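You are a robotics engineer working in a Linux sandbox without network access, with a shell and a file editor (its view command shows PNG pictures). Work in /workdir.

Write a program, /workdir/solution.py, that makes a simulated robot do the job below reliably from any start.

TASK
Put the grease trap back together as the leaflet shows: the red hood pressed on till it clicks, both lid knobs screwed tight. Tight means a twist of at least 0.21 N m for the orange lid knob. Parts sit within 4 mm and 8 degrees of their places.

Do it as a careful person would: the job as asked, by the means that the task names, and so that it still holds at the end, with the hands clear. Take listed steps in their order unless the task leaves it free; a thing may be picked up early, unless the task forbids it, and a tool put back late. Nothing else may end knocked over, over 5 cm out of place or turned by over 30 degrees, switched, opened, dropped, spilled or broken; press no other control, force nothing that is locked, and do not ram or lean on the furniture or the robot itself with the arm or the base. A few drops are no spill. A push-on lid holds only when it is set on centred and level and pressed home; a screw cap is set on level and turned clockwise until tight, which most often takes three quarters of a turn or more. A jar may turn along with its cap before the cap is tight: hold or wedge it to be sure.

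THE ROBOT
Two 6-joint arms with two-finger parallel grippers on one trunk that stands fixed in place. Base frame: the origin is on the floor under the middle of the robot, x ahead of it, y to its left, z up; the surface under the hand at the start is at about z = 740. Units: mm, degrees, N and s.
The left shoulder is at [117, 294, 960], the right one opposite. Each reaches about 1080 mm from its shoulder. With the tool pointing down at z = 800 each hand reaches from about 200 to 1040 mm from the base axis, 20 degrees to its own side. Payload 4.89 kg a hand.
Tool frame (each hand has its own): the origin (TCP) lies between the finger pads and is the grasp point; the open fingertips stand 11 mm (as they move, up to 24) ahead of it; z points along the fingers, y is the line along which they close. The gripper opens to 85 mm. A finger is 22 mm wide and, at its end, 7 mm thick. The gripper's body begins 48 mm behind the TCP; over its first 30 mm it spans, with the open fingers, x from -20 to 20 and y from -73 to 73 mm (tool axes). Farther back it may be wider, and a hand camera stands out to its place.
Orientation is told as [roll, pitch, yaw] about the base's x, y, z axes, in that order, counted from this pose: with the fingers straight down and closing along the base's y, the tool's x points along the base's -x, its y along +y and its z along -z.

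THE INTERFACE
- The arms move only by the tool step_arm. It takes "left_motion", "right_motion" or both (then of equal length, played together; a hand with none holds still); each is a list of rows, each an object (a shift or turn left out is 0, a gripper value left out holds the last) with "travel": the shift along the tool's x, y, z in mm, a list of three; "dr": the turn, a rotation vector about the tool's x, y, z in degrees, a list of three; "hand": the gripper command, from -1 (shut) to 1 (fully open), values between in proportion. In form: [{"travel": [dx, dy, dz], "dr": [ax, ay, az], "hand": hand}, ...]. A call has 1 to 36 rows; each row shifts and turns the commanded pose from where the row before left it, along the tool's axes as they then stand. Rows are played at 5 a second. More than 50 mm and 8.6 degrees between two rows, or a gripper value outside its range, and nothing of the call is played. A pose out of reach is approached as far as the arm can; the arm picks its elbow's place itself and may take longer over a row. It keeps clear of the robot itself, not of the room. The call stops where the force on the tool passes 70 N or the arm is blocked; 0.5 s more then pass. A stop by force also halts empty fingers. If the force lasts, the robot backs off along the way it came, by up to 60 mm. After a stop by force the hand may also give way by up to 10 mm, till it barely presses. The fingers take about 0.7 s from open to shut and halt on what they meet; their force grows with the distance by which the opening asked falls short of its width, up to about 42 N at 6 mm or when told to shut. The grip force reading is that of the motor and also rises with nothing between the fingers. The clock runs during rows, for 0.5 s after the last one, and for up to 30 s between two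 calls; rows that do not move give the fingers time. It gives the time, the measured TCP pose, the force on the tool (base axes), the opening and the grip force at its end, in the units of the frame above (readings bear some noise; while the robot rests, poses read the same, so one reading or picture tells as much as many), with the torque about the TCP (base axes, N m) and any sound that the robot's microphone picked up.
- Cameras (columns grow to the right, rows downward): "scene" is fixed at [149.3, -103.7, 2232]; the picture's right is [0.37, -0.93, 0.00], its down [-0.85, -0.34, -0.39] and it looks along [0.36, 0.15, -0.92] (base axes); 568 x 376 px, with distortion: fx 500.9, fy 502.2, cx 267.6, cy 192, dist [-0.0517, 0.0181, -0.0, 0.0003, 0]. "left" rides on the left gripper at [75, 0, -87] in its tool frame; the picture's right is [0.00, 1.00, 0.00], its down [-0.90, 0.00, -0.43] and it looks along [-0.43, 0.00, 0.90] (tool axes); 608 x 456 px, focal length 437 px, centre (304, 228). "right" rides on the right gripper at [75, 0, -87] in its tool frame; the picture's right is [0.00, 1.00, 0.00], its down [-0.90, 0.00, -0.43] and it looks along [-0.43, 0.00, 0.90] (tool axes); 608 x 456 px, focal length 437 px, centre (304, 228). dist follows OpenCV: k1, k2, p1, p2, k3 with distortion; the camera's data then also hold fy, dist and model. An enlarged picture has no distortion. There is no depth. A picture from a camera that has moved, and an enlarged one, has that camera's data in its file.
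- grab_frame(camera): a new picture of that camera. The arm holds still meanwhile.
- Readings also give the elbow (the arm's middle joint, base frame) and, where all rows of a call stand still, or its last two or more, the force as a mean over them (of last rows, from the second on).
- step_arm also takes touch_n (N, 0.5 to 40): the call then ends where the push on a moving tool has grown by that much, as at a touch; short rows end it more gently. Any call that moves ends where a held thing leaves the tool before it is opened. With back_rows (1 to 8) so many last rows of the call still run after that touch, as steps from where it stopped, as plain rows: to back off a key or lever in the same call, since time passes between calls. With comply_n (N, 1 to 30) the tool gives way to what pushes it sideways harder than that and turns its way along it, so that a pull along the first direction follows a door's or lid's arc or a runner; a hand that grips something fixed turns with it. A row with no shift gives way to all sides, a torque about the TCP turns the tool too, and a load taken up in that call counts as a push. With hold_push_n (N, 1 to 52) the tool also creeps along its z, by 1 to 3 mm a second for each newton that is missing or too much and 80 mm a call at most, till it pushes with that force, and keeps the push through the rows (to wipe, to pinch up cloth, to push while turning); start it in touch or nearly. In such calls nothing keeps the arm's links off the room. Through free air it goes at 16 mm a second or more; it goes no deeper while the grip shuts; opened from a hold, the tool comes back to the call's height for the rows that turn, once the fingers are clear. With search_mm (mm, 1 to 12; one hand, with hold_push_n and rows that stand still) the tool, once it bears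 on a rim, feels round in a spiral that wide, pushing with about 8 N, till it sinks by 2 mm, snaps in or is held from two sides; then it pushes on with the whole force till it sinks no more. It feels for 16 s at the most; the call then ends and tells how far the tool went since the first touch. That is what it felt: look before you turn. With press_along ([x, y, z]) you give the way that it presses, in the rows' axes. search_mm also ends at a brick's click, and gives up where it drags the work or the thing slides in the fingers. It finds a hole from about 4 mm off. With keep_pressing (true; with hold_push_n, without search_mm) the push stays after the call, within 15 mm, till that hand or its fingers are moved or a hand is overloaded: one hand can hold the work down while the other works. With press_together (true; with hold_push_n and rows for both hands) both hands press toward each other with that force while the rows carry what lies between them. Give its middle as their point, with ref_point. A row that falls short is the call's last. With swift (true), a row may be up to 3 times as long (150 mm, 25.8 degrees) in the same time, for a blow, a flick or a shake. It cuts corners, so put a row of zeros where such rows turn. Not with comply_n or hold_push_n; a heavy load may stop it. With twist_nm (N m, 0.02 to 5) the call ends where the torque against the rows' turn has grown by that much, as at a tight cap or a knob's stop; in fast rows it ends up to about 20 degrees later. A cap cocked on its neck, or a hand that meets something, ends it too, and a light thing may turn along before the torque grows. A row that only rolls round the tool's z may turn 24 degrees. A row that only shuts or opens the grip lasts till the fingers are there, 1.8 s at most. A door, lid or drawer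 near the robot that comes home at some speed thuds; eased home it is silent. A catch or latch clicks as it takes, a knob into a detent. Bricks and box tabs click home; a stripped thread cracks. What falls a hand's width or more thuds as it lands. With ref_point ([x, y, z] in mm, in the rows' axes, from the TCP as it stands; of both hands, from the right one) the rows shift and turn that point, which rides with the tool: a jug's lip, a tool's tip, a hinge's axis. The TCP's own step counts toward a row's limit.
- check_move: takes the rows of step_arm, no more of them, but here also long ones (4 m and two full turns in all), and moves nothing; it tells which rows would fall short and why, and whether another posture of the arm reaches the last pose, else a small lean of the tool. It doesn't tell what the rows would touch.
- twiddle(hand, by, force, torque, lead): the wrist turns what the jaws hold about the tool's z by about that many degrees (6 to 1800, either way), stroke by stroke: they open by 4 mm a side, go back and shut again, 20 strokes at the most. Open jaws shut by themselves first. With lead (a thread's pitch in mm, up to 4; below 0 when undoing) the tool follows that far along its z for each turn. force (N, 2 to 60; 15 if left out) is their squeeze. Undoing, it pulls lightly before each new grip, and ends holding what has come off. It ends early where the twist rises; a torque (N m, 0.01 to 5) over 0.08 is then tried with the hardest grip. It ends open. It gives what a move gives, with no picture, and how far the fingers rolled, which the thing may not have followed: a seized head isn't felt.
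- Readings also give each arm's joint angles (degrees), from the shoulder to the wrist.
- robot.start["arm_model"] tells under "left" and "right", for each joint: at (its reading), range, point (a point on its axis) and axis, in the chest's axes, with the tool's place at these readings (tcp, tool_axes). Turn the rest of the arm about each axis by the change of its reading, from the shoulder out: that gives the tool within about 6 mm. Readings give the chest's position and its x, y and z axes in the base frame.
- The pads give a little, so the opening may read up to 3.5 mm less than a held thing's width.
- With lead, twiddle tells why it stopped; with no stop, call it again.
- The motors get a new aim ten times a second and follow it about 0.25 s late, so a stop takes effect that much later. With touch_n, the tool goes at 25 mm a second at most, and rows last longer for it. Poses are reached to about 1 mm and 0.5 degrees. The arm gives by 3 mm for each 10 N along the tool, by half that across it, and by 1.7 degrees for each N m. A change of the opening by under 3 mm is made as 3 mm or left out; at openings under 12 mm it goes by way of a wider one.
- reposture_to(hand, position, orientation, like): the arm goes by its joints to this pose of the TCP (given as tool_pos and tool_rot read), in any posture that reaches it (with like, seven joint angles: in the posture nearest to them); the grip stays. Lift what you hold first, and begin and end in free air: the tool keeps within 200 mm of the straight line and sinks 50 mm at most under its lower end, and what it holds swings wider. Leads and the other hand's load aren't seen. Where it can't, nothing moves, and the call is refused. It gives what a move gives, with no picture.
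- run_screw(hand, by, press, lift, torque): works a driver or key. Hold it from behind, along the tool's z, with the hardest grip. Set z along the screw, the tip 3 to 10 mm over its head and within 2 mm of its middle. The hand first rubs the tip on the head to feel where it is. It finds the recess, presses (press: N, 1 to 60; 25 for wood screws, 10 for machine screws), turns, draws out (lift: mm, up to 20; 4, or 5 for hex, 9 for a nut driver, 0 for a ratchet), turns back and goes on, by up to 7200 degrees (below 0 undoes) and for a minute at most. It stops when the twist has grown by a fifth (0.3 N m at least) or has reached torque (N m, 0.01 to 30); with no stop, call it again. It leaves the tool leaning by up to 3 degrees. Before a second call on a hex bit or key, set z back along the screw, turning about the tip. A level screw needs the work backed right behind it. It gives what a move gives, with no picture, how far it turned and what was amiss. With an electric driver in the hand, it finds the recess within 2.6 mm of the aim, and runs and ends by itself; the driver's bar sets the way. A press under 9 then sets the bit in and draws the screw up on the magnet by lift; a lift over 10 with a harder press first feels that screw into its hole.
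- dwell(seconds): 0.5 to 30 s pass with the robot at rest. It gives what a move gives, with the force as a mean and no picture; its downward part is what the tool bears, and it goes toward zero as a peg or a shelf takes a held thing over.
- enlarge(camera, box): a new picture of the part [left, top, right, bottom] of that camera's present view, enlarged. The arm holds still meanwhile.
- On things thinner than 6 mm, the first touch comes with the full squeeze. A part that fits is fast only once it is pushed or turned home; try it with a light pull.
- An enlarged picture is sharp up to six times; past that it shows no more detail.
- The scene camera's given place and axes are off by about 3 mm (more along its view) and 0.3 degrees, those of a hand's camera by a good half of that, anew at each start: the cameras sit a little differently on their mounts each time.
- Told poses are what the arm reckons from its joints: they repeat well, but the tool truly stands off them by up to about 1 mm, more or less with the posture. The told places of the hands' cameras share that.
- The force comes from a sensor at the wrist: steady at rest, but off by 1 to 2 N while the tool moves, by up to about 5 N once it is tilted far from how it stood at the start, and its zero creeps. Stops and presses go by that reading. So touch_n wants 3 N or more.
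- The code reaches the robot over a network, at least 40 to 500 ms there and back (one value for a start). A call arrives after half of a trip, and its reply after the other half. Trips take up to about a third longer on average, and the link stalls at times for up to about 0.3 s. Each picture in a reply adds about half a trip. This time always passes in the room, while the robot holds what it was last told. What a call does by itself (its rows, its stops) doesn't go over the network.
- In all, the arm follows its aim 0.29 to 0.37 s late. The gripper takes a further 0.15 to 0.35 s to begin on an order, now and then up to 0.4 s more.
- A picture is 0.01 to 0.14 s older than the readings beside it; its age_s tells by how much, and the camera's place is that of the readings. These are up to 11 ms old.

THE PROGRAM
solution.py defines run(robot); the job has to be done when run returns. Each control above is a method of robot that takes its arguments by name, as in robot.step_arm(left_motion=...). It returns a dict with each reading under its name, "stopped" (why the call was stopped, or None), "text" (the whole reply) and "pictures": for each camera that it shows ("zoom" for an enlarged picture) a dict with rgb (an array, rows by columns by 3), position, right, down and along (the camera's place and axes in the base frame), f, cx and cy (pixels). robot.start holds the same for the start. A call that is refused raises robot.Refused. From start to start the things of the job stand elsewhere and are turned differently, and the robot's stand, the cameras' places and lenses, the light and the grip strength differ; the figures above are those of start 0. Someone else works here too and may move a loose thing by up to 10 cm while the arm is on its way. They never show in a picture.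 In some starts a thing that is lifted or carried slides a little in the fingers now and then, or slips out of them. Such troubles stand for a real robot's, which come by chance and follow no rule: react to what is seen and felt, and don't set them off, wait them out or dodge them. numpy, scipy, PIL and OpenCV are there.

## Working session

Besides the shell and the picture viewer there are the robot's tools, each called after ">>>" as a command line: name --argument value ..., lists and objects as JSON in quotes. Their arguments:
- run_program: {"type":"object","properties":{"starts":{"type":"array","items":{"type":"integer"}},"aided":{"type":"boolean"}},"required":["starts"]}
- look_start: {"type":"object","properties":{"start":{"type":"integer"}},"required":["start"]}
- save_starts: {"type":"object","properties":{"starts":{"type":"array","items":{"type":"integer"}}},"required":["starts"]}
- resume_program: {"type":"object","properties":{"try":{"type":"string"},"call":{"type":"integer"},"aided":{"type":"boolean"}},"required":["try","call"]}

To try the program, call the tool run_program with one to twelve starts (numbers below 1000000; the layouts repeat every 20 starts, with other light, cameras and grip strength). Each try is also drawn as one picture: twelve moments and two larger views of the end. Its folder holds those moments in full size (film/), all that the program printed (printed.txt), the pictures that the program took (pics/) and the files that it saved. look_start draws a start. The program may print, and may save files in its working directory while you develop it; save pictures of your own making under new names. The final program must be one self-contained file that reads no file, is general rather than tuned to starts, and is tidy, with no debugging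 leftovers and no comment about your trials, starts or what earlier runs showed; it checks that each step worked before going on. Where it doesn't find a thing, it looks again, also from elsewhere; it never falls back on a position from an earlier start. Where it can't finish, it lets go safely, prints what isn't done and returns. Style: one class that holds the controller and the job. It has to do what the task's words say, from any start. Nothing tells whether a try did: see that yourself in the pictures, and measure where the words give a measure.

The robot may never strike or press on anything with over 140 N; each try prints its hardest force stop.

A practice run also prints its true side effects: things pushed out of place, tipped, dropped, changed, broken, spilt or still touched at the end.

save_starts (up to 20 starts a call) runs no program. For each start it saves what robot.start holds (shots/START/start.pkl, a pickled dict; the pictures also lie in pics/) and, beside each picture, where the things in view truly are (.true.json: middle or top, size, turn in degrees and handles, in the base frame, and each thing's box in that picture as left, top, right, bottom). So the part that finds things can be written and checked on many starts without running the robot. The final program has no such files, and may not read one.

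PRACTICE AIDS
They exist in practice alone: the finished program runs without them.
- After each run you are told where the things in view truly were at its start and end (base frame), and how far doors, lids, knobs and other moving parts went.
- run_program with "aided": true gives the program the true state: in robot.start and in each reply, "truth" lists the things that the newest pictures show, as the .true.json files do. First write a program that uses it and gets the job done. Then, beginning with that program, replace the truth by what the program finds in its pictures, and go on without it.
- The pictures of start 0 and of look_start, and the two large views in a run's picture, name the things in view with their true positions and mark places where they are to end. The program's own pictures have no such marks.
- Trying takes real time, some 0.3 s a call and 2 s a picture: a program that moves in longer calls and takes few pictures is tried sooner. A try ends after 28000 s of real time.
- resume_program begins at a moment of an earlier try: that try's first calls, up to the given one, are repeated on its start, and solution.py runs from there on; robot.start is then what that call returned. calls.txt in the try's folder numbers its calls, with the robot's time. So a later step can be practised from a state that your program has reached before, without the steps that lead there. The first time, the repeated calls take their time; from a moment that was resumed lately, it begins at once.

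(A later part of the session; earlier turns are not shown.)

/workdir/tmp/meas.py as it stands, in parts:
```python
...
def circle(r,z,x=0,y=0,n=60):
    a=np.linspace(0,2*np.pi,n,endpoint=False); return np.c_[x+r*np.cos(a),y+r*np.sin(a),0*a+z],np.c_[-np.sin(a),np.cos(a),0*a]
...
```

```bash
cd /workdir; mkdir -p src; cat > src/a_shapes.py <<'EOF'
"""Puts the grease trap back together in the leaflet's order: standpipe, hood,
the two plates, basket, lid and the two lid knobs.

Things are found by fitting their known edges to the pictures of the hand cameras.
Units are mm, degrees, N and N m; a pose is a 4x4 matrix. A thing's own frame lies
in the middle of its underside, with x along its length (the trap's x points to its
outlet) and y along the line on which the fingers close.
"""
import itertools
from types import SimpleNamespace

import cv2
import numpy as np
from numpy.linalg import inv, norm
from scipy.spatial.transform import Rotation

TABLE = 740.0
HANDS = ("left", "right")
UP = np.array([0.0, 0.0, 1.0])


# ---------------------------------------------------------------- poses

def rigid(position=(0, 0, 0), turn=(0, 0, 0)):
    """A pose from a position and a rotation vector."""
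    pose = np.eye(4)
    pose[:3, :3] = Rotation.from_rotvec(turn, degrees=True).as_matrix()
    pose[:3, 3] = position
    return pose


def upright(position=(0, 0, 0), yaw=0.0):
    return rigid(position, (0, 0, yaw))


def pointing_down(position=(0, 0, 0), yaw=0.0, lean=0.0):
    """A tool pose; the camera faces along yaw, and lean swings the fingertips that way."""
    return upright(position, yaw) @ rigid(turn=(0, 180 - lean, 0))


def raised(pose, height):
    return rigid(height * UP) @ pose


def apply(pose, points):
    return np.asarray(points) @ pose[:3, :3].T + pose[:3, 3]


def turn_of(pose):
    return Rotation.from_matrix(pose[:3, :3]).as_rotvec(degrees=True)


def yaw_of(pose):
    return np.degrees(np.arctan2(-pose[0, 1], pose[1, 1]))


def wrap(angle, period=360.0):
    return (angle + period / 2) % period - period / 2


def apart(a, b):
    """The level distance between two poses."""
    return norm(a[:2, 3] - b[:2, 3])


# ---------------------------------------------------------------- shapes
# An edge sample is a row: point, tangent, the normals of its two faces, and whether
# it also shows where both faces are in view.

def box(half_x, half_y, low, high, x=0.0, y=0.0):
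    return np.array([[x - half_x, y - half_y, low], [x + half_x, y + half_y, high]], float)


def corners(solid):
    return np.array(list(itertools.product(*solid.T)))


def line(a, b, normal_1=UP, normal_2=UP, crease=True):
    a, b = np.array(a, float), np.array(b, float)
    length = norm(b - a)
    count = int(np.clip(length / 6, 5, 24))
    along = (np.arange(count)[:, None] + 1) / (count + 1)
    rest = np.r_[(b - a) / length, normal_1, normal_2, crease]
    return np.c_[a + along * (b - a), np.tile(rest, (count, 1))]


def loop(half_x, half_y, z):
    """A rectangle on a top face."""
    ends = [(-half_x, -half_y, z), (half_x, -half_y, z), (half_x, half_y, z), (-half_x, half_y, z)]
    return np.vstack([line(ends[i - 1], ends[i]) for i in range(4)])


def block(solid, crease=True):
    """The edges of a box, save the very short ones."""
    edges, unit = [], np.eye(3)
    for axis, side_1, side_2 in itertools.product(range(3), (0, 1), (0, 1)):
        i, j = (axis + 1) % 3, (axis + 2) % 3
        ends = solid.copy()
        ends[:, i], ends[:, j] = solid[side_1, i], solid[side_2, j]
        if norm(ends[1] - ends[0]) >= 4 and (crease or axis < 2):
            edges.append(line(*ends, unit[i] * (2 * side_1 - 1), unit[j] * (2 * side_2 - 1), crease))
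    return np.vstack(edges)


def ring(radius, z, x=0.0, on_side=False):
    """A circle on a top face, or round the side of a cylinder."""
    angle = np.linspace(0, 2 * np.pi, int(np.clip(3 * radius, 16, 60)), endpoint=False)
    out = np.c_[np.cos(angle), np.sin(angle), 0 * angle]
    normal = out if on_side else np.tile(UP, (len(angle), 1))
    return np.c_[radius * out + (x, 0, z), np.cross(UP, out), normal, normal, np.ones(len(angle))]


def shape(name, solids, edges, level, marks, colour=None, hides=True, **more):
    """level is the height of the outline that is searched for; marks are points of known colour."""
    return SimpleNamespace(name=name, solids=np.array(solids), edges=np.vstack(edges), level=level,
                           marks=marks, colour=colour, top=max(solid[1, 2] for solid in solids),
                           screens=np.array(solids if hides else []).reshape(-1, 2, 3), **more)


def part(name, colour, solids, edges, level, marks, width, tips, seat, entry,
         is_round=False, foot=0.0, offset=0.0, margin=24.0, push=0.0):
    """width: between the fingers; tips: height of the fingertips on the part; offset: of the
    grip from its middle; margin: extra opening to take it; foot: height at which it is stored;
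    seat: its pose in the trap; entry: height in the trap at which it starts to go in;
    push: force that takes it home."""
    return shape(name, solids, edges, level, {colour: marks[:, :3]}, colour, not is_round,
                 width=width, tips=tips, seat=seat, entry=entry, is_round=is_round, foot=foot,
                 offset=offset, margin=margin, push=push)


def plate(name, colour, height, slot):
    sheet, tab = box(79.6, 2, 0, height - 1), box(24.7, 5.8, height - 19, height - 0.5)
    return part(name, colour, [sheet, tab], [block(sheet), block(tab)], height - 1,
                line((-70, 0, height - 1), (70, 0, height - 1)), width=12, tips=height - 22,
                seat=upright((slot, 0, 4), 90), entry=RIM, foot=6, offset=6)


RIM, STUD_X, STUD_TOP, LID_TOP, SPIGOT_X = 135.0, 147.0, 155.0, 139.0, 90.0
SLOTS = {"yellow": -34.0, "blue": 46.0}
THREAD_PITCH = 1.25

WALLS = [box(129, 1.5, 0, RIM, y=s * 82.5) for s in (-1, 1)] + [box(1.5, 84, 0, RIM, x=s * 127.5) for s in (-1, 1)]
FLANGE = [box(162, 7, RIM - 2, RIM, y=s * 88) for s in (-1, 1)] + [box(18, 95, RIM - 2, RIM, x=s * 144) for s in (-1, 1)]
STUDS = [box(4, 4, RIM, STUD_TOP, x=s * STUD_X) for s in (-1, 1)]
GUIDES = [box(6.9, 4.5, 60, 129, x=x, y=s * 76.5) for x in SLOTS.values() for s in (-1, 1)]
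TRAP = shape("trap", WALLS + FLANGE + STUDS,
             [loop(126, 81, RIM - 0.3), loop(162, 94.8, RIM - 0.3), ring(12.3, 62.3, SPIGOT_X)]
             + [line((x, y, 125), (x, y, 75)) for guide in GUIDES for x in guide[:, 0]
                for y in guide[:, 1] if abs(y) < 75],
             RIM, {colour: np.array([(x + side, y, z) for side in (-5, 5) for y in (-74, 74) for z in (110, 120)])
                   for colour, x in SLOTS.items()}, is_round=False, foot=0.0)
STUD = shape("stud", [box(4, 4, 0, 16)], [ring(3.1, 16)], 16, {"bright": ring(1.5, 16)[:, :3]},
             "bright", hides=False, is_round=True)

PIPE = part("standpipe", "bright", [box(20, 20, 0, 58)],
            [ring(20, 57.8), ring(17, 57.8), ring(23.3, 0, on_side=True), ring(23.3, 15.3, on_side=True)],
            58, ring(18.5, 58), width=40, tips=32, seat=upright((SPIGOT_X, 0, 46)), entry=62,
            is_round=True, push=15)
HOOD = part("hood", "red", [box(24, 24, 0, 26)],
            [ring(23.9, 25.2), ring(24.9, 0.3, on_side=True), ring(24.9, 13.6, on_side=True)],
            25, ring(16, 26), width=50, tips=3, seat=upright((SPIGOT_X, 0, 92)), entry=104,
            is_round=True, margin=20, push=35)
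BAFFLE = plate("blue baffle", "blue", 127, SLOTS["blue"])
WEIR = plate("yellow weir plate", "yellow", 109, SLOTS["yellow"])
BASKET = part("basket", "green", [box(77, 40, 0, 56), box(76.6, 6.9, 90, 103.3)],
              [block(box(77, 40, 0, 56)), block(box(76.6, 6.9, 90, 103.3))], 103,
              line((-70, 0, 104), (70, 0, 104)), width=14, tips=85, seat=upright((-83.7, 0, 28), 90), entry=RIM)
LID = part("lid", "dark", [box(162, 95, 0, 4), box(49, 9, 24, 37)],
           [block(box(162, 95, 0, 4), crease=False), loop(48.9, 8.5, 37.5)]
           + [ring(4.7, 4, s * STUD_X) for s in (-1, 1)],
           4, loop(110, 65, 4), width=18, tips=19, seat=upright((0, 0, RIM)), entry=STUD_TOP)
KNOB = part("lid knob", "orange", [box(15, 15, 0, 17)],
            [ring(15.6, 17), ring(4.4, 16.3), ring(15.7, 5.5, on_side=True)], 17, ring(10, 17),
            width=32, tips=4, seat=upright((0, 0, LID_TOP + 4.5)), entry=STUD_TOP, is_round=True)
PARTS = (PIPE, HOOD, BAFFLE, WEIR, BASKET, LID, KNOB)
STAND = np.array([box(76, 45, -6, 26, y=s * 25) for s in (-1, 1)])


def fingertip(width):
    """How far the fingertips stand ahead of the TCP at an opening."""
    return 24.7 - 57.2 * (1 - np.sqrt(1 - (width / 114.3 - 0.094) ** 2))


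def finger_boxes(width):
    """The fingers and their links, in the tool frame."""
    tip, gap = fingertip(width), width / 2
    sizes = [(11.5, 0, 8, tip - 40, tip + 0.5), (13, 4, 17, tip - 50, tip - 8),
             (16, 0, 28, tip - 60, tip - 32), (20, 10, 40, -60, tip - 44)]
    return [box(x, (far - near) / 2, low, high, y=s * (gap + (near + far) / 2))
            for x, near, far, low, high in sizes for s in (-1, 1)]


def hand_points(width):
    """Points over the outside of the fingers, the gripper's body and the camera."""
    body = [box(20, 70, -78, -48), box(42, 60, -150, -78), box(25, 25, -115, -66, x=75)]
    grids = [np.meshgrid(*[np.linspace(a, b, 2 + int((b - a) / 25)) for a, b in solid.T])
             for solid in finger_boxes(width) + body]
    return np.vstack([np.reshape(grid, (3, -1)).T for grid in grids])


def grasp_of(thing, lean):
    """The tool's pose in a part's frame as it holds that part."""
    middle = thing.tips + min(8.0, 0.4 * (thing.top - thing.tips)) + 5 * np.sin(np.radians(abs(lean)))
    beyond = (middle - thing.tips - 11 * np.sin(np.radians(abs(lean)))) / np.cos(np.radians(lean))
    return pointing_down((-thing.offset, 0, middle), 0, lean) @ rigid((0, 0, beyond - fingertip(thing.width)))


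def clearance(points, obstacles):
    """The least distance from the points to the obstacles, which are pairs of pose and boxes."""
    least = np.inf
    for pose, solids in obstacles:
        local = apply(inv(pose), points)[:, None]
        outside = np.maximum(np.maximum(solids[:, 0] - local, local - solids[:, 1]), 0)
        least = min(least, norm(outside, axis=2).min())
    return least
EOF
cat > src/b_vision.py <<'EOF'


# ---------------------------------------------------------------- seeing

HUES = {"red": (-20, 12), "orange": (13, 33), "yellow": (36, 64), "green": (85, 170), "blue": (195, 245)}

# How far a fit may stray from its first guess: x, y, z and the turns about them, in the thing's frame.
STANDING = (30, 30, 0.4, 0.03, 0.03, 20)
ANY_HEIGHT = (30, 30, 5, 0.03, 0.03, 20)
IN_HAND = (10, 0.3, 10, 0.2, 8, 0.2)
CAMERA_PLAY = (2, 2, 2, 0.25, 0.25, 0.25)


def make_view(picture, camera, covers):
    """A picture made ready for measuring; covers are the point sets of things that block the view."""
    rgb = picture["rgb"].astype(np.float32)
    view = SimpleNamespace(image=cv2.GaussianBlur(rgb, (0, 0), 0.8), pose=camera, f=picture["f"],
                           centre=np.array([picture["cx"], picture["cy"]]) - 0.5)
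    view.usable = np.zeros(rgb.shape[:2], np.uint8)
    view.usable[3:-3, 3:-3] = 1
    for points in covers:
        hull = cv2.convexHull(np.clip(project(view, points), -9999, 9999).round().astype(np.int32))
        cv2.fillConvexPoly(view.usable, hull, 0)
    hue, saturation, value = cv2.split(cv2.cvtColor(view.image / 255, cv2.COLOR_RGB2HSV))
    hue = (hue + 60) % 360 - 60
    view.colours = {name: (hue > low) & (hue < high) & (value > 0.08)
                    & (saturation > (0.35 if name in ("green", "blue") else 0.5))
                    for name, (low, high) in HUES.items()}
    span = np.ones((int(view.f / 40) | 1,) * 2, np.uint8)
    view.colours["bright"] = (saturation < 0.4) & (value > 1.06 * cv2.morphologyEx(value, cv2.MORPH_OPEN, span))
    view.colours["dark"] = (saturation < 0.4) & (value < 0.65 * np.percentile(value[view.usable > 0], 90))
    return view


def project(view, points):
    local = apply(inv(view.pose), points)
    return view.f * local[:, :2] / np.maximum(local[:, 2:], 1) + view.centre


def lookup(mask, pixels):
    """The mask's values at these pixels; False outside the picture."""
    column, row = pixels.round().astype(int).T
    inside = (column >= 0) & (column < mask.shape[1]) & (row >= 0) & (row < mask.shape[0])
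    return inside & (mask[row * inside, column * inside] > 0)


def in_sight(view, thing, pose, points):
    """Which of the thing's points neither its own boxes nor the hand hide."""
    ray = (apply(inv(pose), view.pose[:3, 3]) - points)[:, None] + 1e-9
    low = (thing.screens[:, 0] + 0.6 - points[:, None]) / ray
    high = (thing.screens[:, 1] - 0.6 - points[:, None]) / ray
    enters, leaves = np.minimum(low, high).max(axis=2), np.maximum(low, high).min(axis=2)
    hidden = ((enters < leaves) & (leaves > 0)).any(axis=1)
    return ~hidden & lookup(view.usable, project(view, apply(pose, points)))


def visible_edges(view, thing, pose):
    edges = thing.edges
    to_eye = apply(inv(pose), view.pose[:3, 3]) - edges[:, :3]
    first, second = ((edges[:, k:k + 3] * to_eye).sum(axis=1) > 0 for k in (6, 9))
    edges = edges[(first ^ second) | (first & (edges[:, 12] > 0))]
    return edges[in_sight(view, thing, pose, edges[:, :3])]


def match_edges(view, pose, edges, span):
    """For each edge sample: its normal in the picture, how far along it the picture's edge
    lies, and whether there is one within the span (pixels)."""
    pixels = project(view, apply(pose, edges[:, :3]))
    tangent = project(view, apply(pose, edges[:, :3] + 0.1 * edges[:, 3:6])) - pixels
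    tangent /= norm(tangent, axis=1, keepdims=True) + 1e-9
    normal = tangent[:, ::-1] * (-1, 1)
    steps = np.arange(-span - 1, span + 1.1, 0.5)
    grid = pixels[:, None] + steps[:, None] * normal[:, None]
    profile = sum(cv2.remap(view.image, (grid + side * tangent[:, None]).astype(np.float32), None,
                            cv2.INTER_LINEAR, borderMode=cv2.BORDER_REPLICATE) for side in (-2, 0, 2)) / 3
    slope = norm(profile[:, 2:] - profile[:, :-2], axis=2)
    before, here, after, steps = slope[:, :-2], slope[:, 1:-1], slope[:, 2:], steps[2:-2]
    peaks = ((here > before) & (here >= after) & (here > 3)) * np.sqrt(here) * np.exp(-(steps / span) ** 2)
    best = np.arange(len(edges)), peaks.argmax(axis=1)
    bend = np.minimum(before[best] - 2 * here[best] + after[best], -1e-6)
    return normal, steps[best[1]] + np.clip(0.25 * (before[best] - after[best]) / bend, -0.3, 0.3), peaks[best] > 0


def fit(thing, guess, views, play, spans=(8, 5, 3, 2, 1.5), camera_play=None):
    """Moves a thing from its guessed pose till its edges lie on those of the views. With
    camera_play the camera's seat on the hand is fitted too, and the views are put right.
    Gives the pose, the share of the edges that were found, and the camera's shift."""
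    play = np.r_[play, camera_play or np.full(6, 1e-4)]
    if thing.is_round:
        play[5] = 1e-4
    state, cameras, support = np.zeros(12), [view.pose for view in views], 0.0
    pose, shift = guess, np.eye(4)
    for span in np.repeat(spans, 2):
        matrix, vector, hits = np.diag(play ** -2.0), -state * play ** -2.0, []
        for view in views:
            edges = visible_edges(view, thing, pose)
            if len(edges) < 8:
                continue
            normal, miss, found = match_edges(view, pose, edges, span)
            to_camera = inv(view.pose) @ pose
            seen = apply(to_camera, edges[:, :3])
            pull = np.c_[normal, -(normal * seen[:, :2]).sum(axis=1) / seen[:, 2]] * view.f / seen[:, 2:]
            local = pull @ to_camera[:3, :3]
            rows = np.c_[local, np.radians(np.cross(edges[:, :3], local)), -pull, -np.radians(np.cross(seen, pull))]
            weight = found / (1 + (3 * miss / span) ** 2) * min(1.0, 120 / len(edges)) * 4 / span ** 2
            matrix += rows.T @ (rows * weight[:, None])
            vector += rows.T @ (miss * weight)
            hits.extend(found & (abs(miss) < 1.2))
        if not hits:
            break
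        state += np.linalg.solve(matrix, vector)
        pose, support = guess @ rigid(state[:3], state[3:6]), np.mean(hits)
        if camera_play:
            shift = rigid(state[6:9], state[9:])
            for view, camera in zip(views, cameras):
                view.pose = camera @ shift
    return SimpleNamespace(pose=pose, support=support, shift=shift)


def paint_share(view, thing, pose):
    """The share of a thing's marks in view that have their colour."""
    hits = []
    for colour, points in thing.marks.items():
        points = points[in_sight(view, thing, pose, points)]
        near = cv2.dilate(view.colours[colour].astype(np.uint8), np.ones((3, 3), np.uint8))
        hits.extend(lookup(near, project(view, apply(pose, points))))
    return np.mean(hits) if len(hits) > 3 else 0.0


def edge_field(view, thing, origin, size, cell):
    """The picture laid flat on the level of origin, as the doubled direction of its edges."""
    to_camera = inv(view.pose)
    lens = np.array([[view.f, 0, view.centre[0]], [0, view.f, view.centre[1]], [0, 0, 1]])
    warp = lens @ np.c_[to_camera[:3, :2] * cell, apply(to_camera, origin)]

    def flat(image):
        return cv2.warpPerspective(image, warp, (size, size), flags=cv2.INTER_LINEAR | cv2.WARP_INVERSE_MAP)

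    gate = cv2.erode(flat(view.usable), np.ones((5, 5), np.uint8))
    if thing.colour:
        gate &= flat(cv2.dilate(view.colours[thing.colour].astype(np.uint8), np.ones((9, 9), np.uint8)))
    image = flat(cv2.GaussianBlur(view.image, (0, 0), cell / 3))
    dx, dy = (cv2.Sobel(image, -1, *order, scale=1 / 8) for order in ((1, 0), (0, 1)))
    xx, yy, xy = (cv2.GaussianBlur((a * b).sum(axis=2), (0, 0), 1.0) for a, b in ((dx, dx), (dy, dy), (dx, dy)))
    return np.dstack([yy - xx, -2 * xy]) * (gate / (xx + yy + 20))[..., None].astype(np.float32)


def outline_places(view, thing, floor, middle, radius, count):
    """The poses within a square round middle at which the thing's outline best matches the picture."""
    outline = thing.edges[(abs(thing.edges[:, 2] - thing.level) < 1.5) & (thing.edges[:, 5] == 0)]
    extent = norm(outline[:, :2], axis=1).max()
    cell = float(np.clip(extent / 40, min(1.5, extent / 8), 3.0))
    half, reach = int(extent / cell) + 2, int(radius / cell)
    origin = np.r_[middle[:2] - (half + reach) * cell, floor + thing.level]
    field = edge_field(view, thing, origin, 2 * (half + reach) + 1, cell)
    if not field.any():
        return []
    left, top, width, height = cv2.boundingRect(field.any(axis=2).astype(np.uint8))
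    left, top = max(0, left - half), max(0, top - half)
    field = field[top:top + height + 2 * half + 1, left:left + width + 2 * half + 1]
    if min(field.shape[:2]) <= 2 * half:
        return []
    best, best_yaw = -1.0, 0.0
    for yaw in [0] if thing.is_round else range(0, 180, 3):
        spin = upright(yaw=yaw)
        column, row = (apply(spin, outline[:, :3])[:, :2] / cell + half).round().astype(int).T
        angle = 2 * np.arctan2(*apply(spin, outline[:, 3:6])[:, 1::-1].T)
        template = np.zeros((2 * half + 1, 2 * half + 1, 2), np.float32)
        np.add.at(template, (row, column), np.c_[np.cos(angle), np.sin(angle)] / len(outline))
        score = cv2.matchTemplate(field, template, cv2.TM_CCORR)
        best_yaw, best = np.where(score > best, yaw, best_yaw), np.maximum(score, best)
    places = []
    for _ in range(count):
        _, score, _, (column, row) = cv2.minMaxLoc(best)
        if score < 0.25:
            break
        position = origin[:2] + (np.array([column + left, row + top]) + half) * cell
        places.append(upright((*position, floor), best_yaw[row, column]))
        cv2.circle(best, (column, row), int(min(20, extent) / cell), -1.0, -1)
    return places


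def find(view, thing, floor, near=None, radius=130):
    """The thing's likely poses in a view, standing at the height floor: pairs of score and pose, best first."""
    if near is None:
        axis, eye = view.pose[:3, 2], view.pose[:3, 3]
        middle, radius = eye + axis * (floor - eye[2]) / axis[2], eye[2] - floor
    else:
        middle = near[:3, 3]
    found = []
    for place in outline_places(view, thing, floor, middle, radius, 8):
        place = max((place, place @ upright(yaw=180)), key=lambda pose: paint_share(view, thing, pose))
        if paint_share(view, thing, place) > 0.2:
            result = fit(thing, place, [view], STANDING, spans=(5, 3, 2))
            found.append((result.support * paint_share(view, thing, result.pose), result.pose))
    return sorted(found, key=lambda pair: -pair[0])
EOF
cat > tmp/dev.py <<'EOF'
import sys,pickle,json,time
G={}
exec(open('src/a_shapes.py').read()+open('src/b_vision.py').read(),globals())
np.set_printoptions(suppress=True,linewidth=200)
TN={'trap':'steel grease trap','standpipe':'white standpipe','hood':'red pipe hood','blue baffle':'blue baffle','yellow weir plate':'yellow weir plate','basket':'green strainer basket','lid':'grey trap lid','lid knob':'orange lid knob'}
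def campose(p):
    T=np.eye(4); T[:3,:3]=np.array([p['right'],p['down'],p['along']]).T; T[:3,3]=p['position']; return T
def truth(i):
    a={}
    for h in('left','right','scene'):
        for t in json.load(open(f'shots/{i%20}/pics/000_{h}.true.json'))['things']: a[(t['name'],*t['centre'])]=t
    return list(a.values())
def draw(view,items=(),mask=True):
    im=view.image[:,:,::-1].astype(np.uint8).copy()
    if mask: cv2.drawContours(im,cv2.findContours(view.usable,cv2.RETR_LIST,cv2.CHAIN_APPROX_SIMPLE)[0],-1,(255,0,255),1)
    for th,pose in items:
        for u in project(view,apply(pose,visible_edges(view,th,pose)[:,:3])): cv2.circle(im,tuple((u*16).astype(int)),14,(255,255,0),-1,cv2.LINE_AA,4)
    return im
def mont(ims,cols,sc=1):
    ims=list(ims)
    while len(ims)%cols: ims.append(ims[0]*0)
    cv2.imwrite('tmp/m.png',cv2.resize(np.vstack([np.hstack(ims[i:i+cols]) for i in range(0,len(ims),cols)]),None,fx=sc,fy=sc,interpolation=cv2.INTER_AREA))
EOF
cat > tmp/t_find.py <<'EOF'
exec(open('tmp/dev.py').read())
import collections
good=collections.defaultdict(list); bad=collections.defaultdict(list); miss=collections.defaultdict(list); tm=collections.Counter(); ims=[]
for i in range(20):
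    s=pickle.load(open(f'shots/{i}/start.pkl','rb')); tr=truth(i)
    for h in HANDS:
        p=s['pictures'][h]; tool=pointing_down(s[h+'_tool_pos'])
        v=make_view(p,campose(p),[apply(tool,corners(b)) for b in finger_boxes(85)]); items=[]
        for th in (TRAP,)+PARTS:
            t0=time.time(); F=find(v,th,TABLE+th.foot); tm[th.name]+=time.time()-t0
            ts=[t for t in tr if t['name']==TN[th.name]]; hit=set()
            for sc,pose in F:
                d=[norm(pose[:2,3]-t['centre'][:2]) for t in ts]; k=int(np.argmin(d))
                if d[k]<8 and (th is not TRAP or abs(wrap(yaw_of(pose)-ts[k]['yaw']))<5):
                    if k not in hit: good[th.name].append(round(sc,2)); hit.add(k)
                elif sc>.25: bad[th.name].append((round(sc,2),i,h[0],int(d[k])))
                if sc>.5: items.append((th,pose))
            for k,t in enumerate(ts):
                u=project(v,[[*t['centre'][:2],TABLE+th.level]])
                if k not in hit and lookup(cv2.erode(v.usable,np.ones((41,41),np.uint8)),u)[0]: miss[th.name].append((i,h[0]))
        ims.append(draw(v,items))
for th in (TRAP,)+PARTS:
    n=th.name; print(n,'t',round(tm[n]/40,2),'good',[float(x) for x in sorted(good[n])],'\n   bad',[(float(a),*b) for a,*b in sorted(bad[n])[::-1][:6]],'miss',miss[n])
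mont(ims[:6],3,.9)
EOF
python3 tmp/t_find.py
```

```text
trap t 0.22 good [0.25, 0.29, 0.47, 0.78, 0.81, 0.82, 0.87, 0.9, 0.92, 0.96, 0.98, 1.0] 
   bad [(0.39, 6, 'l', 34)] miss []
standpipe t 0.07 good [0.58, 0.93, 0.94, 0.95, 0.96, 0.97, 0.97, 0.98, 0.98, 0.99, 1.0, 1.0, 1.0, 1.0] 
   bad [(0.82, 13, 'r', 671), (0.66, 15, 'r', 155), (0.66, 13, 'r', 695), (0.66, 13, 'r', 675), (0.65, 0, 'r', 739), (0.64, 18, 'r', 446)] miss []
hood t 0.03 good [0.82, 0.86, 0.86, 0.88, 0.89, 0.92, 0.93, 0.93, 0.94, 0.94, 0.96, 0.97, 0.97, 1.0] 
   bad [(0.48, 19, 'l', 11), (0.47, 18, 'l', 16), (0.41, 2, 'l', 11), (0.38, 6, 'l', 12), (0.32, 10, 'l', 18)] miss []
blue baffle t 0.15 good [0.24, 0.37, 0.37, 0.45, 0.5, 0.7, 0.71, 0.73, 0.74, 0.75, 0.76, 0.77, 0.77, 0.77, 0.79, 0.79, 0.8, 0.84] 
   bad [(0.64, 6, 'l', 17), (0.55, 8, 'l', 9), (0.53, 19, 'l', 10), (0.52, 18, 'l', 21), (0.48, 6, 'l', 86), (0.47, 14, 'r', 283)] miss []
yellow weir plate t 0.14 good [0.43, 0.51, 0.53, 0.55, 0.77, 0.78, 0.78, 0.79, 0.79, 0.81, 0.82, 0.83, 0.83, 0.83, 0.84, 0.84, 0.84, 0.91] 
   bad [(0.55, 6, 'l', 51), (0.51, 4, 'l', 54), (0.49, 19, 'l', 43), (0.49, 19, 'l', 27), (0.49, 18, 'l', 11), (0.46, 17, 'l', 21)] miss []
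basket t 0.09 good [0.6, 0.77, 0.85, 0.86, 0.88, 0.89, 0.9, 0.9, 0.92, 0.92, 0.93, 0.99] 
   bad [(0.81, 7, 'l', 11), (0.73, 4, 'l', 18), (0.68, 6, 'l', 45), (0.68, 4, 'l', 18), (0.67, 13, 'l', 16), (0.64, 3, 'l', 20)] miss [(9, 'l'), (11, 'l')]
lid t 0.31 good [0.75, 0.77, 0.96, 0.96, 0.96, 0.96, 0.96, 0.97, 0.98, 0.98, 0.98, 0.98, 0.99, 0.99, 0.99, 0.99, 0.99, 1.0, 1.0] 
   bad [(0.67, 12, 'l', 250), (0.64, 14, 'r', 12), (0.64, 11, 'r', 17), (0.62, 3, 'r', 20), (0.59, 7, 'r', 18), (0.57, 19, 'r', 19)] miss []
lid knob t 0.04 good [0.93, 0.95, 0.95, 0.95, 0.96, 0.96, 0.96, 0.96, 0.96, 0.98, 0.98, 0.99, 0.99, 0.99, 0.99, 0.99, 0.99, 1.0, 1.0, 1.0, 1.0, 1.0, 1.0, 1.0, 1.0, 1.0] 
   bad [(0.6, 12, 'r', 9), (0.47, 10, 'l', 523), (0.47, 5, 'l', 460), (0.34, 11, 'r', 482), (0.32, 14, 'l', 471), (0.31, 15, 'l', 583)] miss []
```

View /workdir/tmp/m.png

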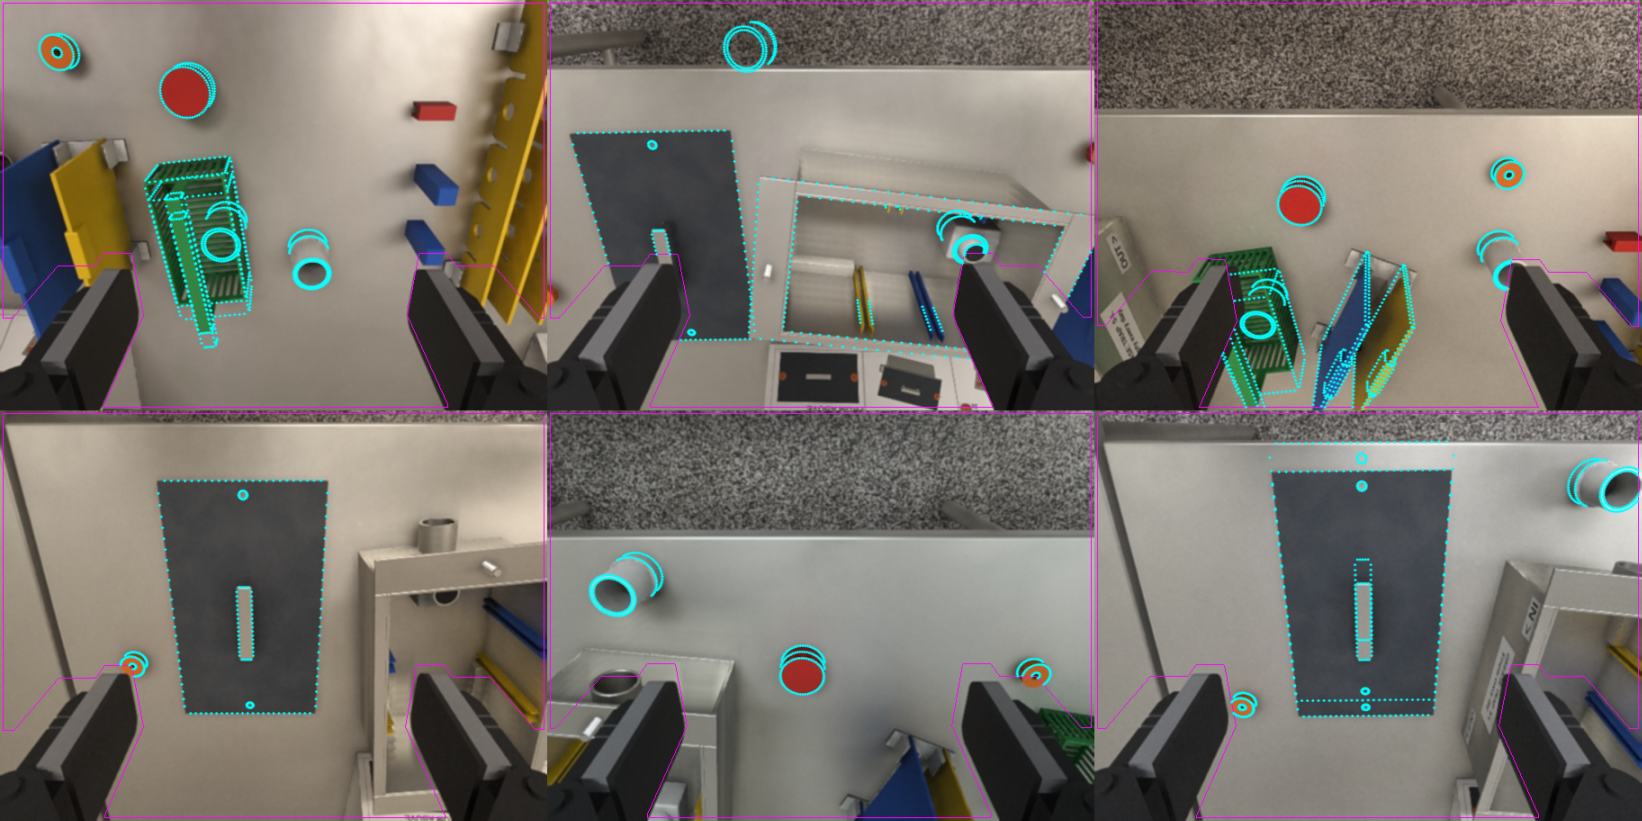

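```bash
cd /workdir; ls; cat src/a_shapes.py
```

```text
base.py
pics
runs
shots
solution.py
src
start0
tmp
"""Puts the grease trap back together in the leaflet's order: standpipe, hood,
the two plates, basket, lid and the two lid knobs.

Things are found by fitting their known edges to the pictures of the hand cameras.
Units are mm, degrees, N and N m; a pose is a 4x4 matrix. A thing's own frame lies
in the middle of its underside, with x along its length (the trap's x points to its
outlet) and y along the line on which the fingers close.
"""
import itertools
from types import SimpleNamespace

import cv2
import numpy as np
from numpy.linalg import inv, norm
from scipy.spatial.transform import Rotation

TABLE = 740.0
HANDS = ("left", "right")
UP = np.array([0.0, 0.0, 1.0])


# ---------------------------------------------------------------- poses

def rigid(position=(0, 0, 0), turn=(0, 0, 0)):
    """A pose from a position and a rotation vector."""
    pose = np.eye(4)
    pose[:3, :3] = Rotation.from_rotvec(turn, degrees=True).as_matrix()
    pose[:3, 3] = position
    return pose


def upright(position=(0, 0, 0), yaw=0.0):
    return rigid(position, (0, 0, yaw))


def pointing_down(position=(0, 0, 0), yaw=0.0, lean=0.0):
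    """A tool pose; the camera faces along yaw, and lean swings the fingertips that way."""
    return upright(position, yaw) @ rigid(turn=(0, 180 - lean, 0))


def raised(pose, height):
    return rigid(height * UP) @ pose


def apply(pose, points):
    return np.asarray(points) @ pose[:3, :3].T + pose[:3, 3]


def turn_of(pose):
    return Rotation.from_matrix(pose[:3, :3]).as_rotvec(degrees=True)


def yaw_of(pose):
    return np.degrees(np.arctan2(-pose[0, 1], pose[1, 1]))


def wrap(angle, period=360.0):
    return (angle + period / 2) % period - period / 2


def apart(a, b):
    """The level distance between two poses."""
    return norm(a[:2, 3] - b[:2, 3])


# ---------------------------------------------------------------- shapes
# An edge sample is a row: point, tangent, the normals of its two faces, and whether
# it also shows where both faces are in view.

def box(half_x, half_y, low, high, x=0.0, y=0.0):
    return np.array([[x - half_x, y - half_y, low], [x + half_x, y + half_y, high]], float)


def corners(solid):
    return np.array(list(itertools.product(*solid.T)))


def line(a, b, normal_1=UP, normal_2=UP, crease=True):
    a, b = np.array(a, float), np.array(b, float)
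    length = norm(b - a)
    count = int(np.clip(length / 6, 5, 24))
    along = (np.arange(count)[:, None] + 1) / (count + 1)
    rest = np.r_[(b - a) / length, normal_1, normal_2, crease]
    return np.c_[a + along * (b - a), np.tile(rest, (count, 1))]


def loop(half_x, half_y, z):
    """A rectangle on a top face."""
    ends = [(-half_x, -half_y, z), (half_x, -half_y, z), (half_x, half_y, z), (-half_x, half_y, z)]
    return np.vstack([line(ends[i - 1], ends[i]) for i in range(4)])


def block(solid, crease=True):
    """The edges of a box, save the very short ones."""
    edges, unit = [], np.eye(3)
    for axis, side_1, side_2 in itertools.product(range(3), (0, 1), (0, 1)):
        i, j = (axis + 1) % 3, (axis + 2) % 3
        ends = solid.copy()
        ends[:, i], ends[:, j] = solid[side_1, i], solid[side_2, j]
        if norm(ends[1] - ends[0]) >= 4 and (crease or axis < 2):
            edges.append(line(*ends, unit[i] * (2 * side_1 - 1), unit[j] * (2 * side_2 - 1), crease))
    return np.vstack(edges)


def ring(radius, z, x=0.0, on_side=False):
    """A circle on a top face, or round the side of a cylinder."""
    angle = np.linspace(0, 2 * np.pi, int(np.clip(3 * radius, 16, 60)), endpoint=False)
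    out = np.c_[np.cos(angle), np.sin(angle), 0 * angle]
    normal = out if on_side else np.tile(UP, (len(angle), 1))
    return np.c_[radius * out + (x, 0, z), np.cross(UP, out), normal, normal, np.ones(len(angle))]


def shape(name, solids, edges, level, marks, colour=None, hides=True, **more):
    """level is the height of the outline that is searched for; marks are points of known colour."""
    return SimpleNamespace(name=name, solids=np.array(solids), edges=np.vstack(edges), level=level,
                           marks=marks, colour=colour, top=max(solid[1, 2] for solid in solids),
                           screens=np.array(solids if hides else []).reshape(-1, 2, 3), **more)


def part(name, colour, solids, edges, level, marks, width, tips, seat, entry,
         is_round=False, foot=0.0, offset=0.0, margin=24.0, push=0.0):
    """width: between the fingers; tips: height of the fingertips on the part; offset: of the
    grip from its middle; margin: extra opening to take it; foot: height at which it is stored;
    seat: its pose in the trap; entry: height in the trap at which it starts to go in;
    push: force that takes it home."""
    return shape(name, solids, edges, level, {colour: marks[:, :3]}, colour, not is_round,
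                 width=width, tips=tips, seat=seat, entry=entry, is_round=is_round, foot=foot,
                 offset=offset, margin=margin, push=push)


def plate(name, colour, height, slot):
    sheet, tab = box(79.6, 2, 0, height - 1), box(24.7, 5.8, height - 19, height - 0.5)
    return part(name, colour, [sheet, tab], [block(sheet), block(tab)], height - 1,
                line((-70, 0, height - 1), (70, 0, height - 1)), width=12, tips=height - 22,
                seat=upright((slot, 0, 4), 90), entry=RIM, foot=6, offset=6)


RIM, STUD_X, STUD_TOP, LID_TOP, SPIGOT_X = 135.0, 147.0, 155.0, 139.0, 90.0
SLOTS = {"yellow": -34.0, "blue": 46.0}
THREAD_PITCH = 1.25

WALLS = [box(129, 1.5, 0, RIM, y=s * 82.5) for s in (-1, 1)] + [box(1.5, 84, 0, RIM, x=s * 127.5) for s in (-1, 1)]
FLANGE = [box(162, 7, RIM - 2, RIM, y=s * 88) for s in (-1, 1)] + [box(18, 95, RIM - 2, RIM, x=s * 144) for s in (-1, 1)]
STUDS = [box(4, 4, RIM, STUD_TOP, x=s * STUD_X) for s in (-1, 1)]
GUIDES = [box(6.9, 4.5, 60, 129, x=x, y=s * 76.5) for x in SLOTS.values() for s in (-1, 1)]
TRAP = shape("trap", WALLS + FLANGE + STUDS,
             [loop(126, 81, RIM - 0.3), loop(162, 94.8, RIM - 0.3), ring(12.3, 62.3, SPIGOT_X)]
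             + [line((x, y, 125), (x, y, 75)) for guide in GUIDES for x in guide[:, 0]
                for y in guide[:, 1] if abs(y) < 75],
             RIM, {colour: np.array([(x + side, y, z) for side in (-5, 5) for y in (-74, 74) for z in (110, 120)])
                   for colour, x in SLOTS.items()}, is_round=False, foot=0.0)
STUD = shape("stud", [box(4, 4, 0, 16)], [ring(3.1, 16)], 16, {"bright": ring(1.5, 16)[:, :3]},
             "bright", hides=False, is_round=True)

PIPE = part("standpipe", "bright", [box(20, 20, 0, 58)],
            [ring(20, 57.8), ring(17, 57.8), ring(23.3, 0, on_side=True), ring(23.3, 15.3, on_side=True)],
            58, ring(18.5, 58), width=40, tips=32, seat=upright((SPIGOT_X, 0, 46)), entry=62,
            is_round=True, push=15)
HOOD = part("hood", "red", [box(24, 24, 0, 26)],
            [ring(23.9, 25.2), ring(24.9, 0.3, on_side=True), ring(24.9, 13.6, on_side=True)],
            25, ring(16, 26), width=50, tips=3, seat=upright((SPIGOT_X, 0, 92)), entry=104,
            is_round=True, margin=20, push=35)
BAFFLE = plate("blue baffle", "blue", 127, SLOTS["blue"])
WEIR = plate("yellow weir plate", "yellow", 109, SLOTS["yellow"])
BASKET = part("basket", "green", [box(77, 40, 0, 56), box(76.6, 6.9, 90, 103.3)],
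              [block(box(77, 40, 0, 56)), block(box(76.6, 6.9, 90, 103.3))], 103,
              line((-70, 0, 104), (70, 0, 104)), width=14, tips=85, seat=upright((-83.7, 0, 28), 90), entry=RIM)
LID = part("lid", "dark", [box(162, 95, 0, 4), box(49, 9, 24, 37)],
           [block(box(162, 95, 0, 4), crease=False), loop(48.9, 8.5, 37.5)]
           + [ring(4.7, 4, s * STUD_X) for s in (-1, 1)],
           4, loop(110, 65, 4), width=18, tips=19, seat=upright((0, 0, RIM)), entry=STUD_TOP)
KNOB = part("lid knob", "orange", [box(15, 15, 0, 17)],
            [ring(15.6, 17), ring(4.4, 16.3), ring(15.7, 5.5, on_side=True)], 17, ring(10, 17),
            width=32, tips=4, seat=upright((0, 0, LID_TOP + 4.5)), entry=STUD_TOP, is_round=True)
PARTS = (PIPE, HOOD, BAFFLE, WEIR, BASKET, LID, KNOB)
STAND = np.array([box(76, 45, -6, 26, y=s * 25) for s in (-1, 1)])


def fingertip(width):
    """How far the fingertips stand ahead of the TCP at an opening."""
    return 24.7 - 57.2 * (1 - np.sqrt(1 - (width / 114.3 - 0.094) ** 2))


def finger_boxes(width):
    """The fingers and their links, in the tool frame."""
    tip, gap = fingertip(width), width / 2
    sizes = [(11.5, 0, 8, tip - 40, tip + 0.5), (13, 4, 17, tip - 50, tip - 8),
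             (16, 0, 28, tip - 60, tip - 32), (20, 10, 40, -60, tip - 44)]
    return [box(x, (far - near) / 2, low, high, y=s * (gap + (near + far) / 2))
            for x, near, far, low, high in sizes for s in (-1, 1)]


def hand_points(width):
    """Points over the outside of the fingers, the gripper's body and the camera."""
    body = [box(20, 70, -78, -48), box(42, 60, -150, -78), box(25, 25, -115, -66, x=75)]
    grids = [np.meshgrid(*[np.linspace(a, b, 2 + int((b - a) / 25)) for a, b in solid.T])
             for solid in finger_boxes(width) + body]
    return np.vstack([np.reshape(grid, (3, -1)).T for grid in grids])


def grasp_of(thing, lean):
    """The tool's pose in a part's frame as it holds that part."""
    middle = thing.tips + min(8.0, 0.4 * (thing.top - thing.tips)) + 5 * np.sin(np.radians(abs(lean)))
    beyond = (middle - thing.tips - 11 * np.sin(np.radians(abs(lean)))) / np.cos(np.radians(lean))
    return pointing_down((-thing.offset, 0, middle), 0, lean) @ rigid((0, 0, beyond - fingertip(thing.width)))


def clearance(points, obstacles):
    """The least distance from the points to the obstacles, which are pairs of pose and boxes."""
    least = np.inf
    for pose, solids in obstacles:
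        local = apply(inv(pose), points)[:, None]
        outside = np.maximum(np.maximum(solids[:, 0] - local, local - solids[:, 1]), 0)
        least = min(least, norm(outside, axis=2).min())
    return least
```

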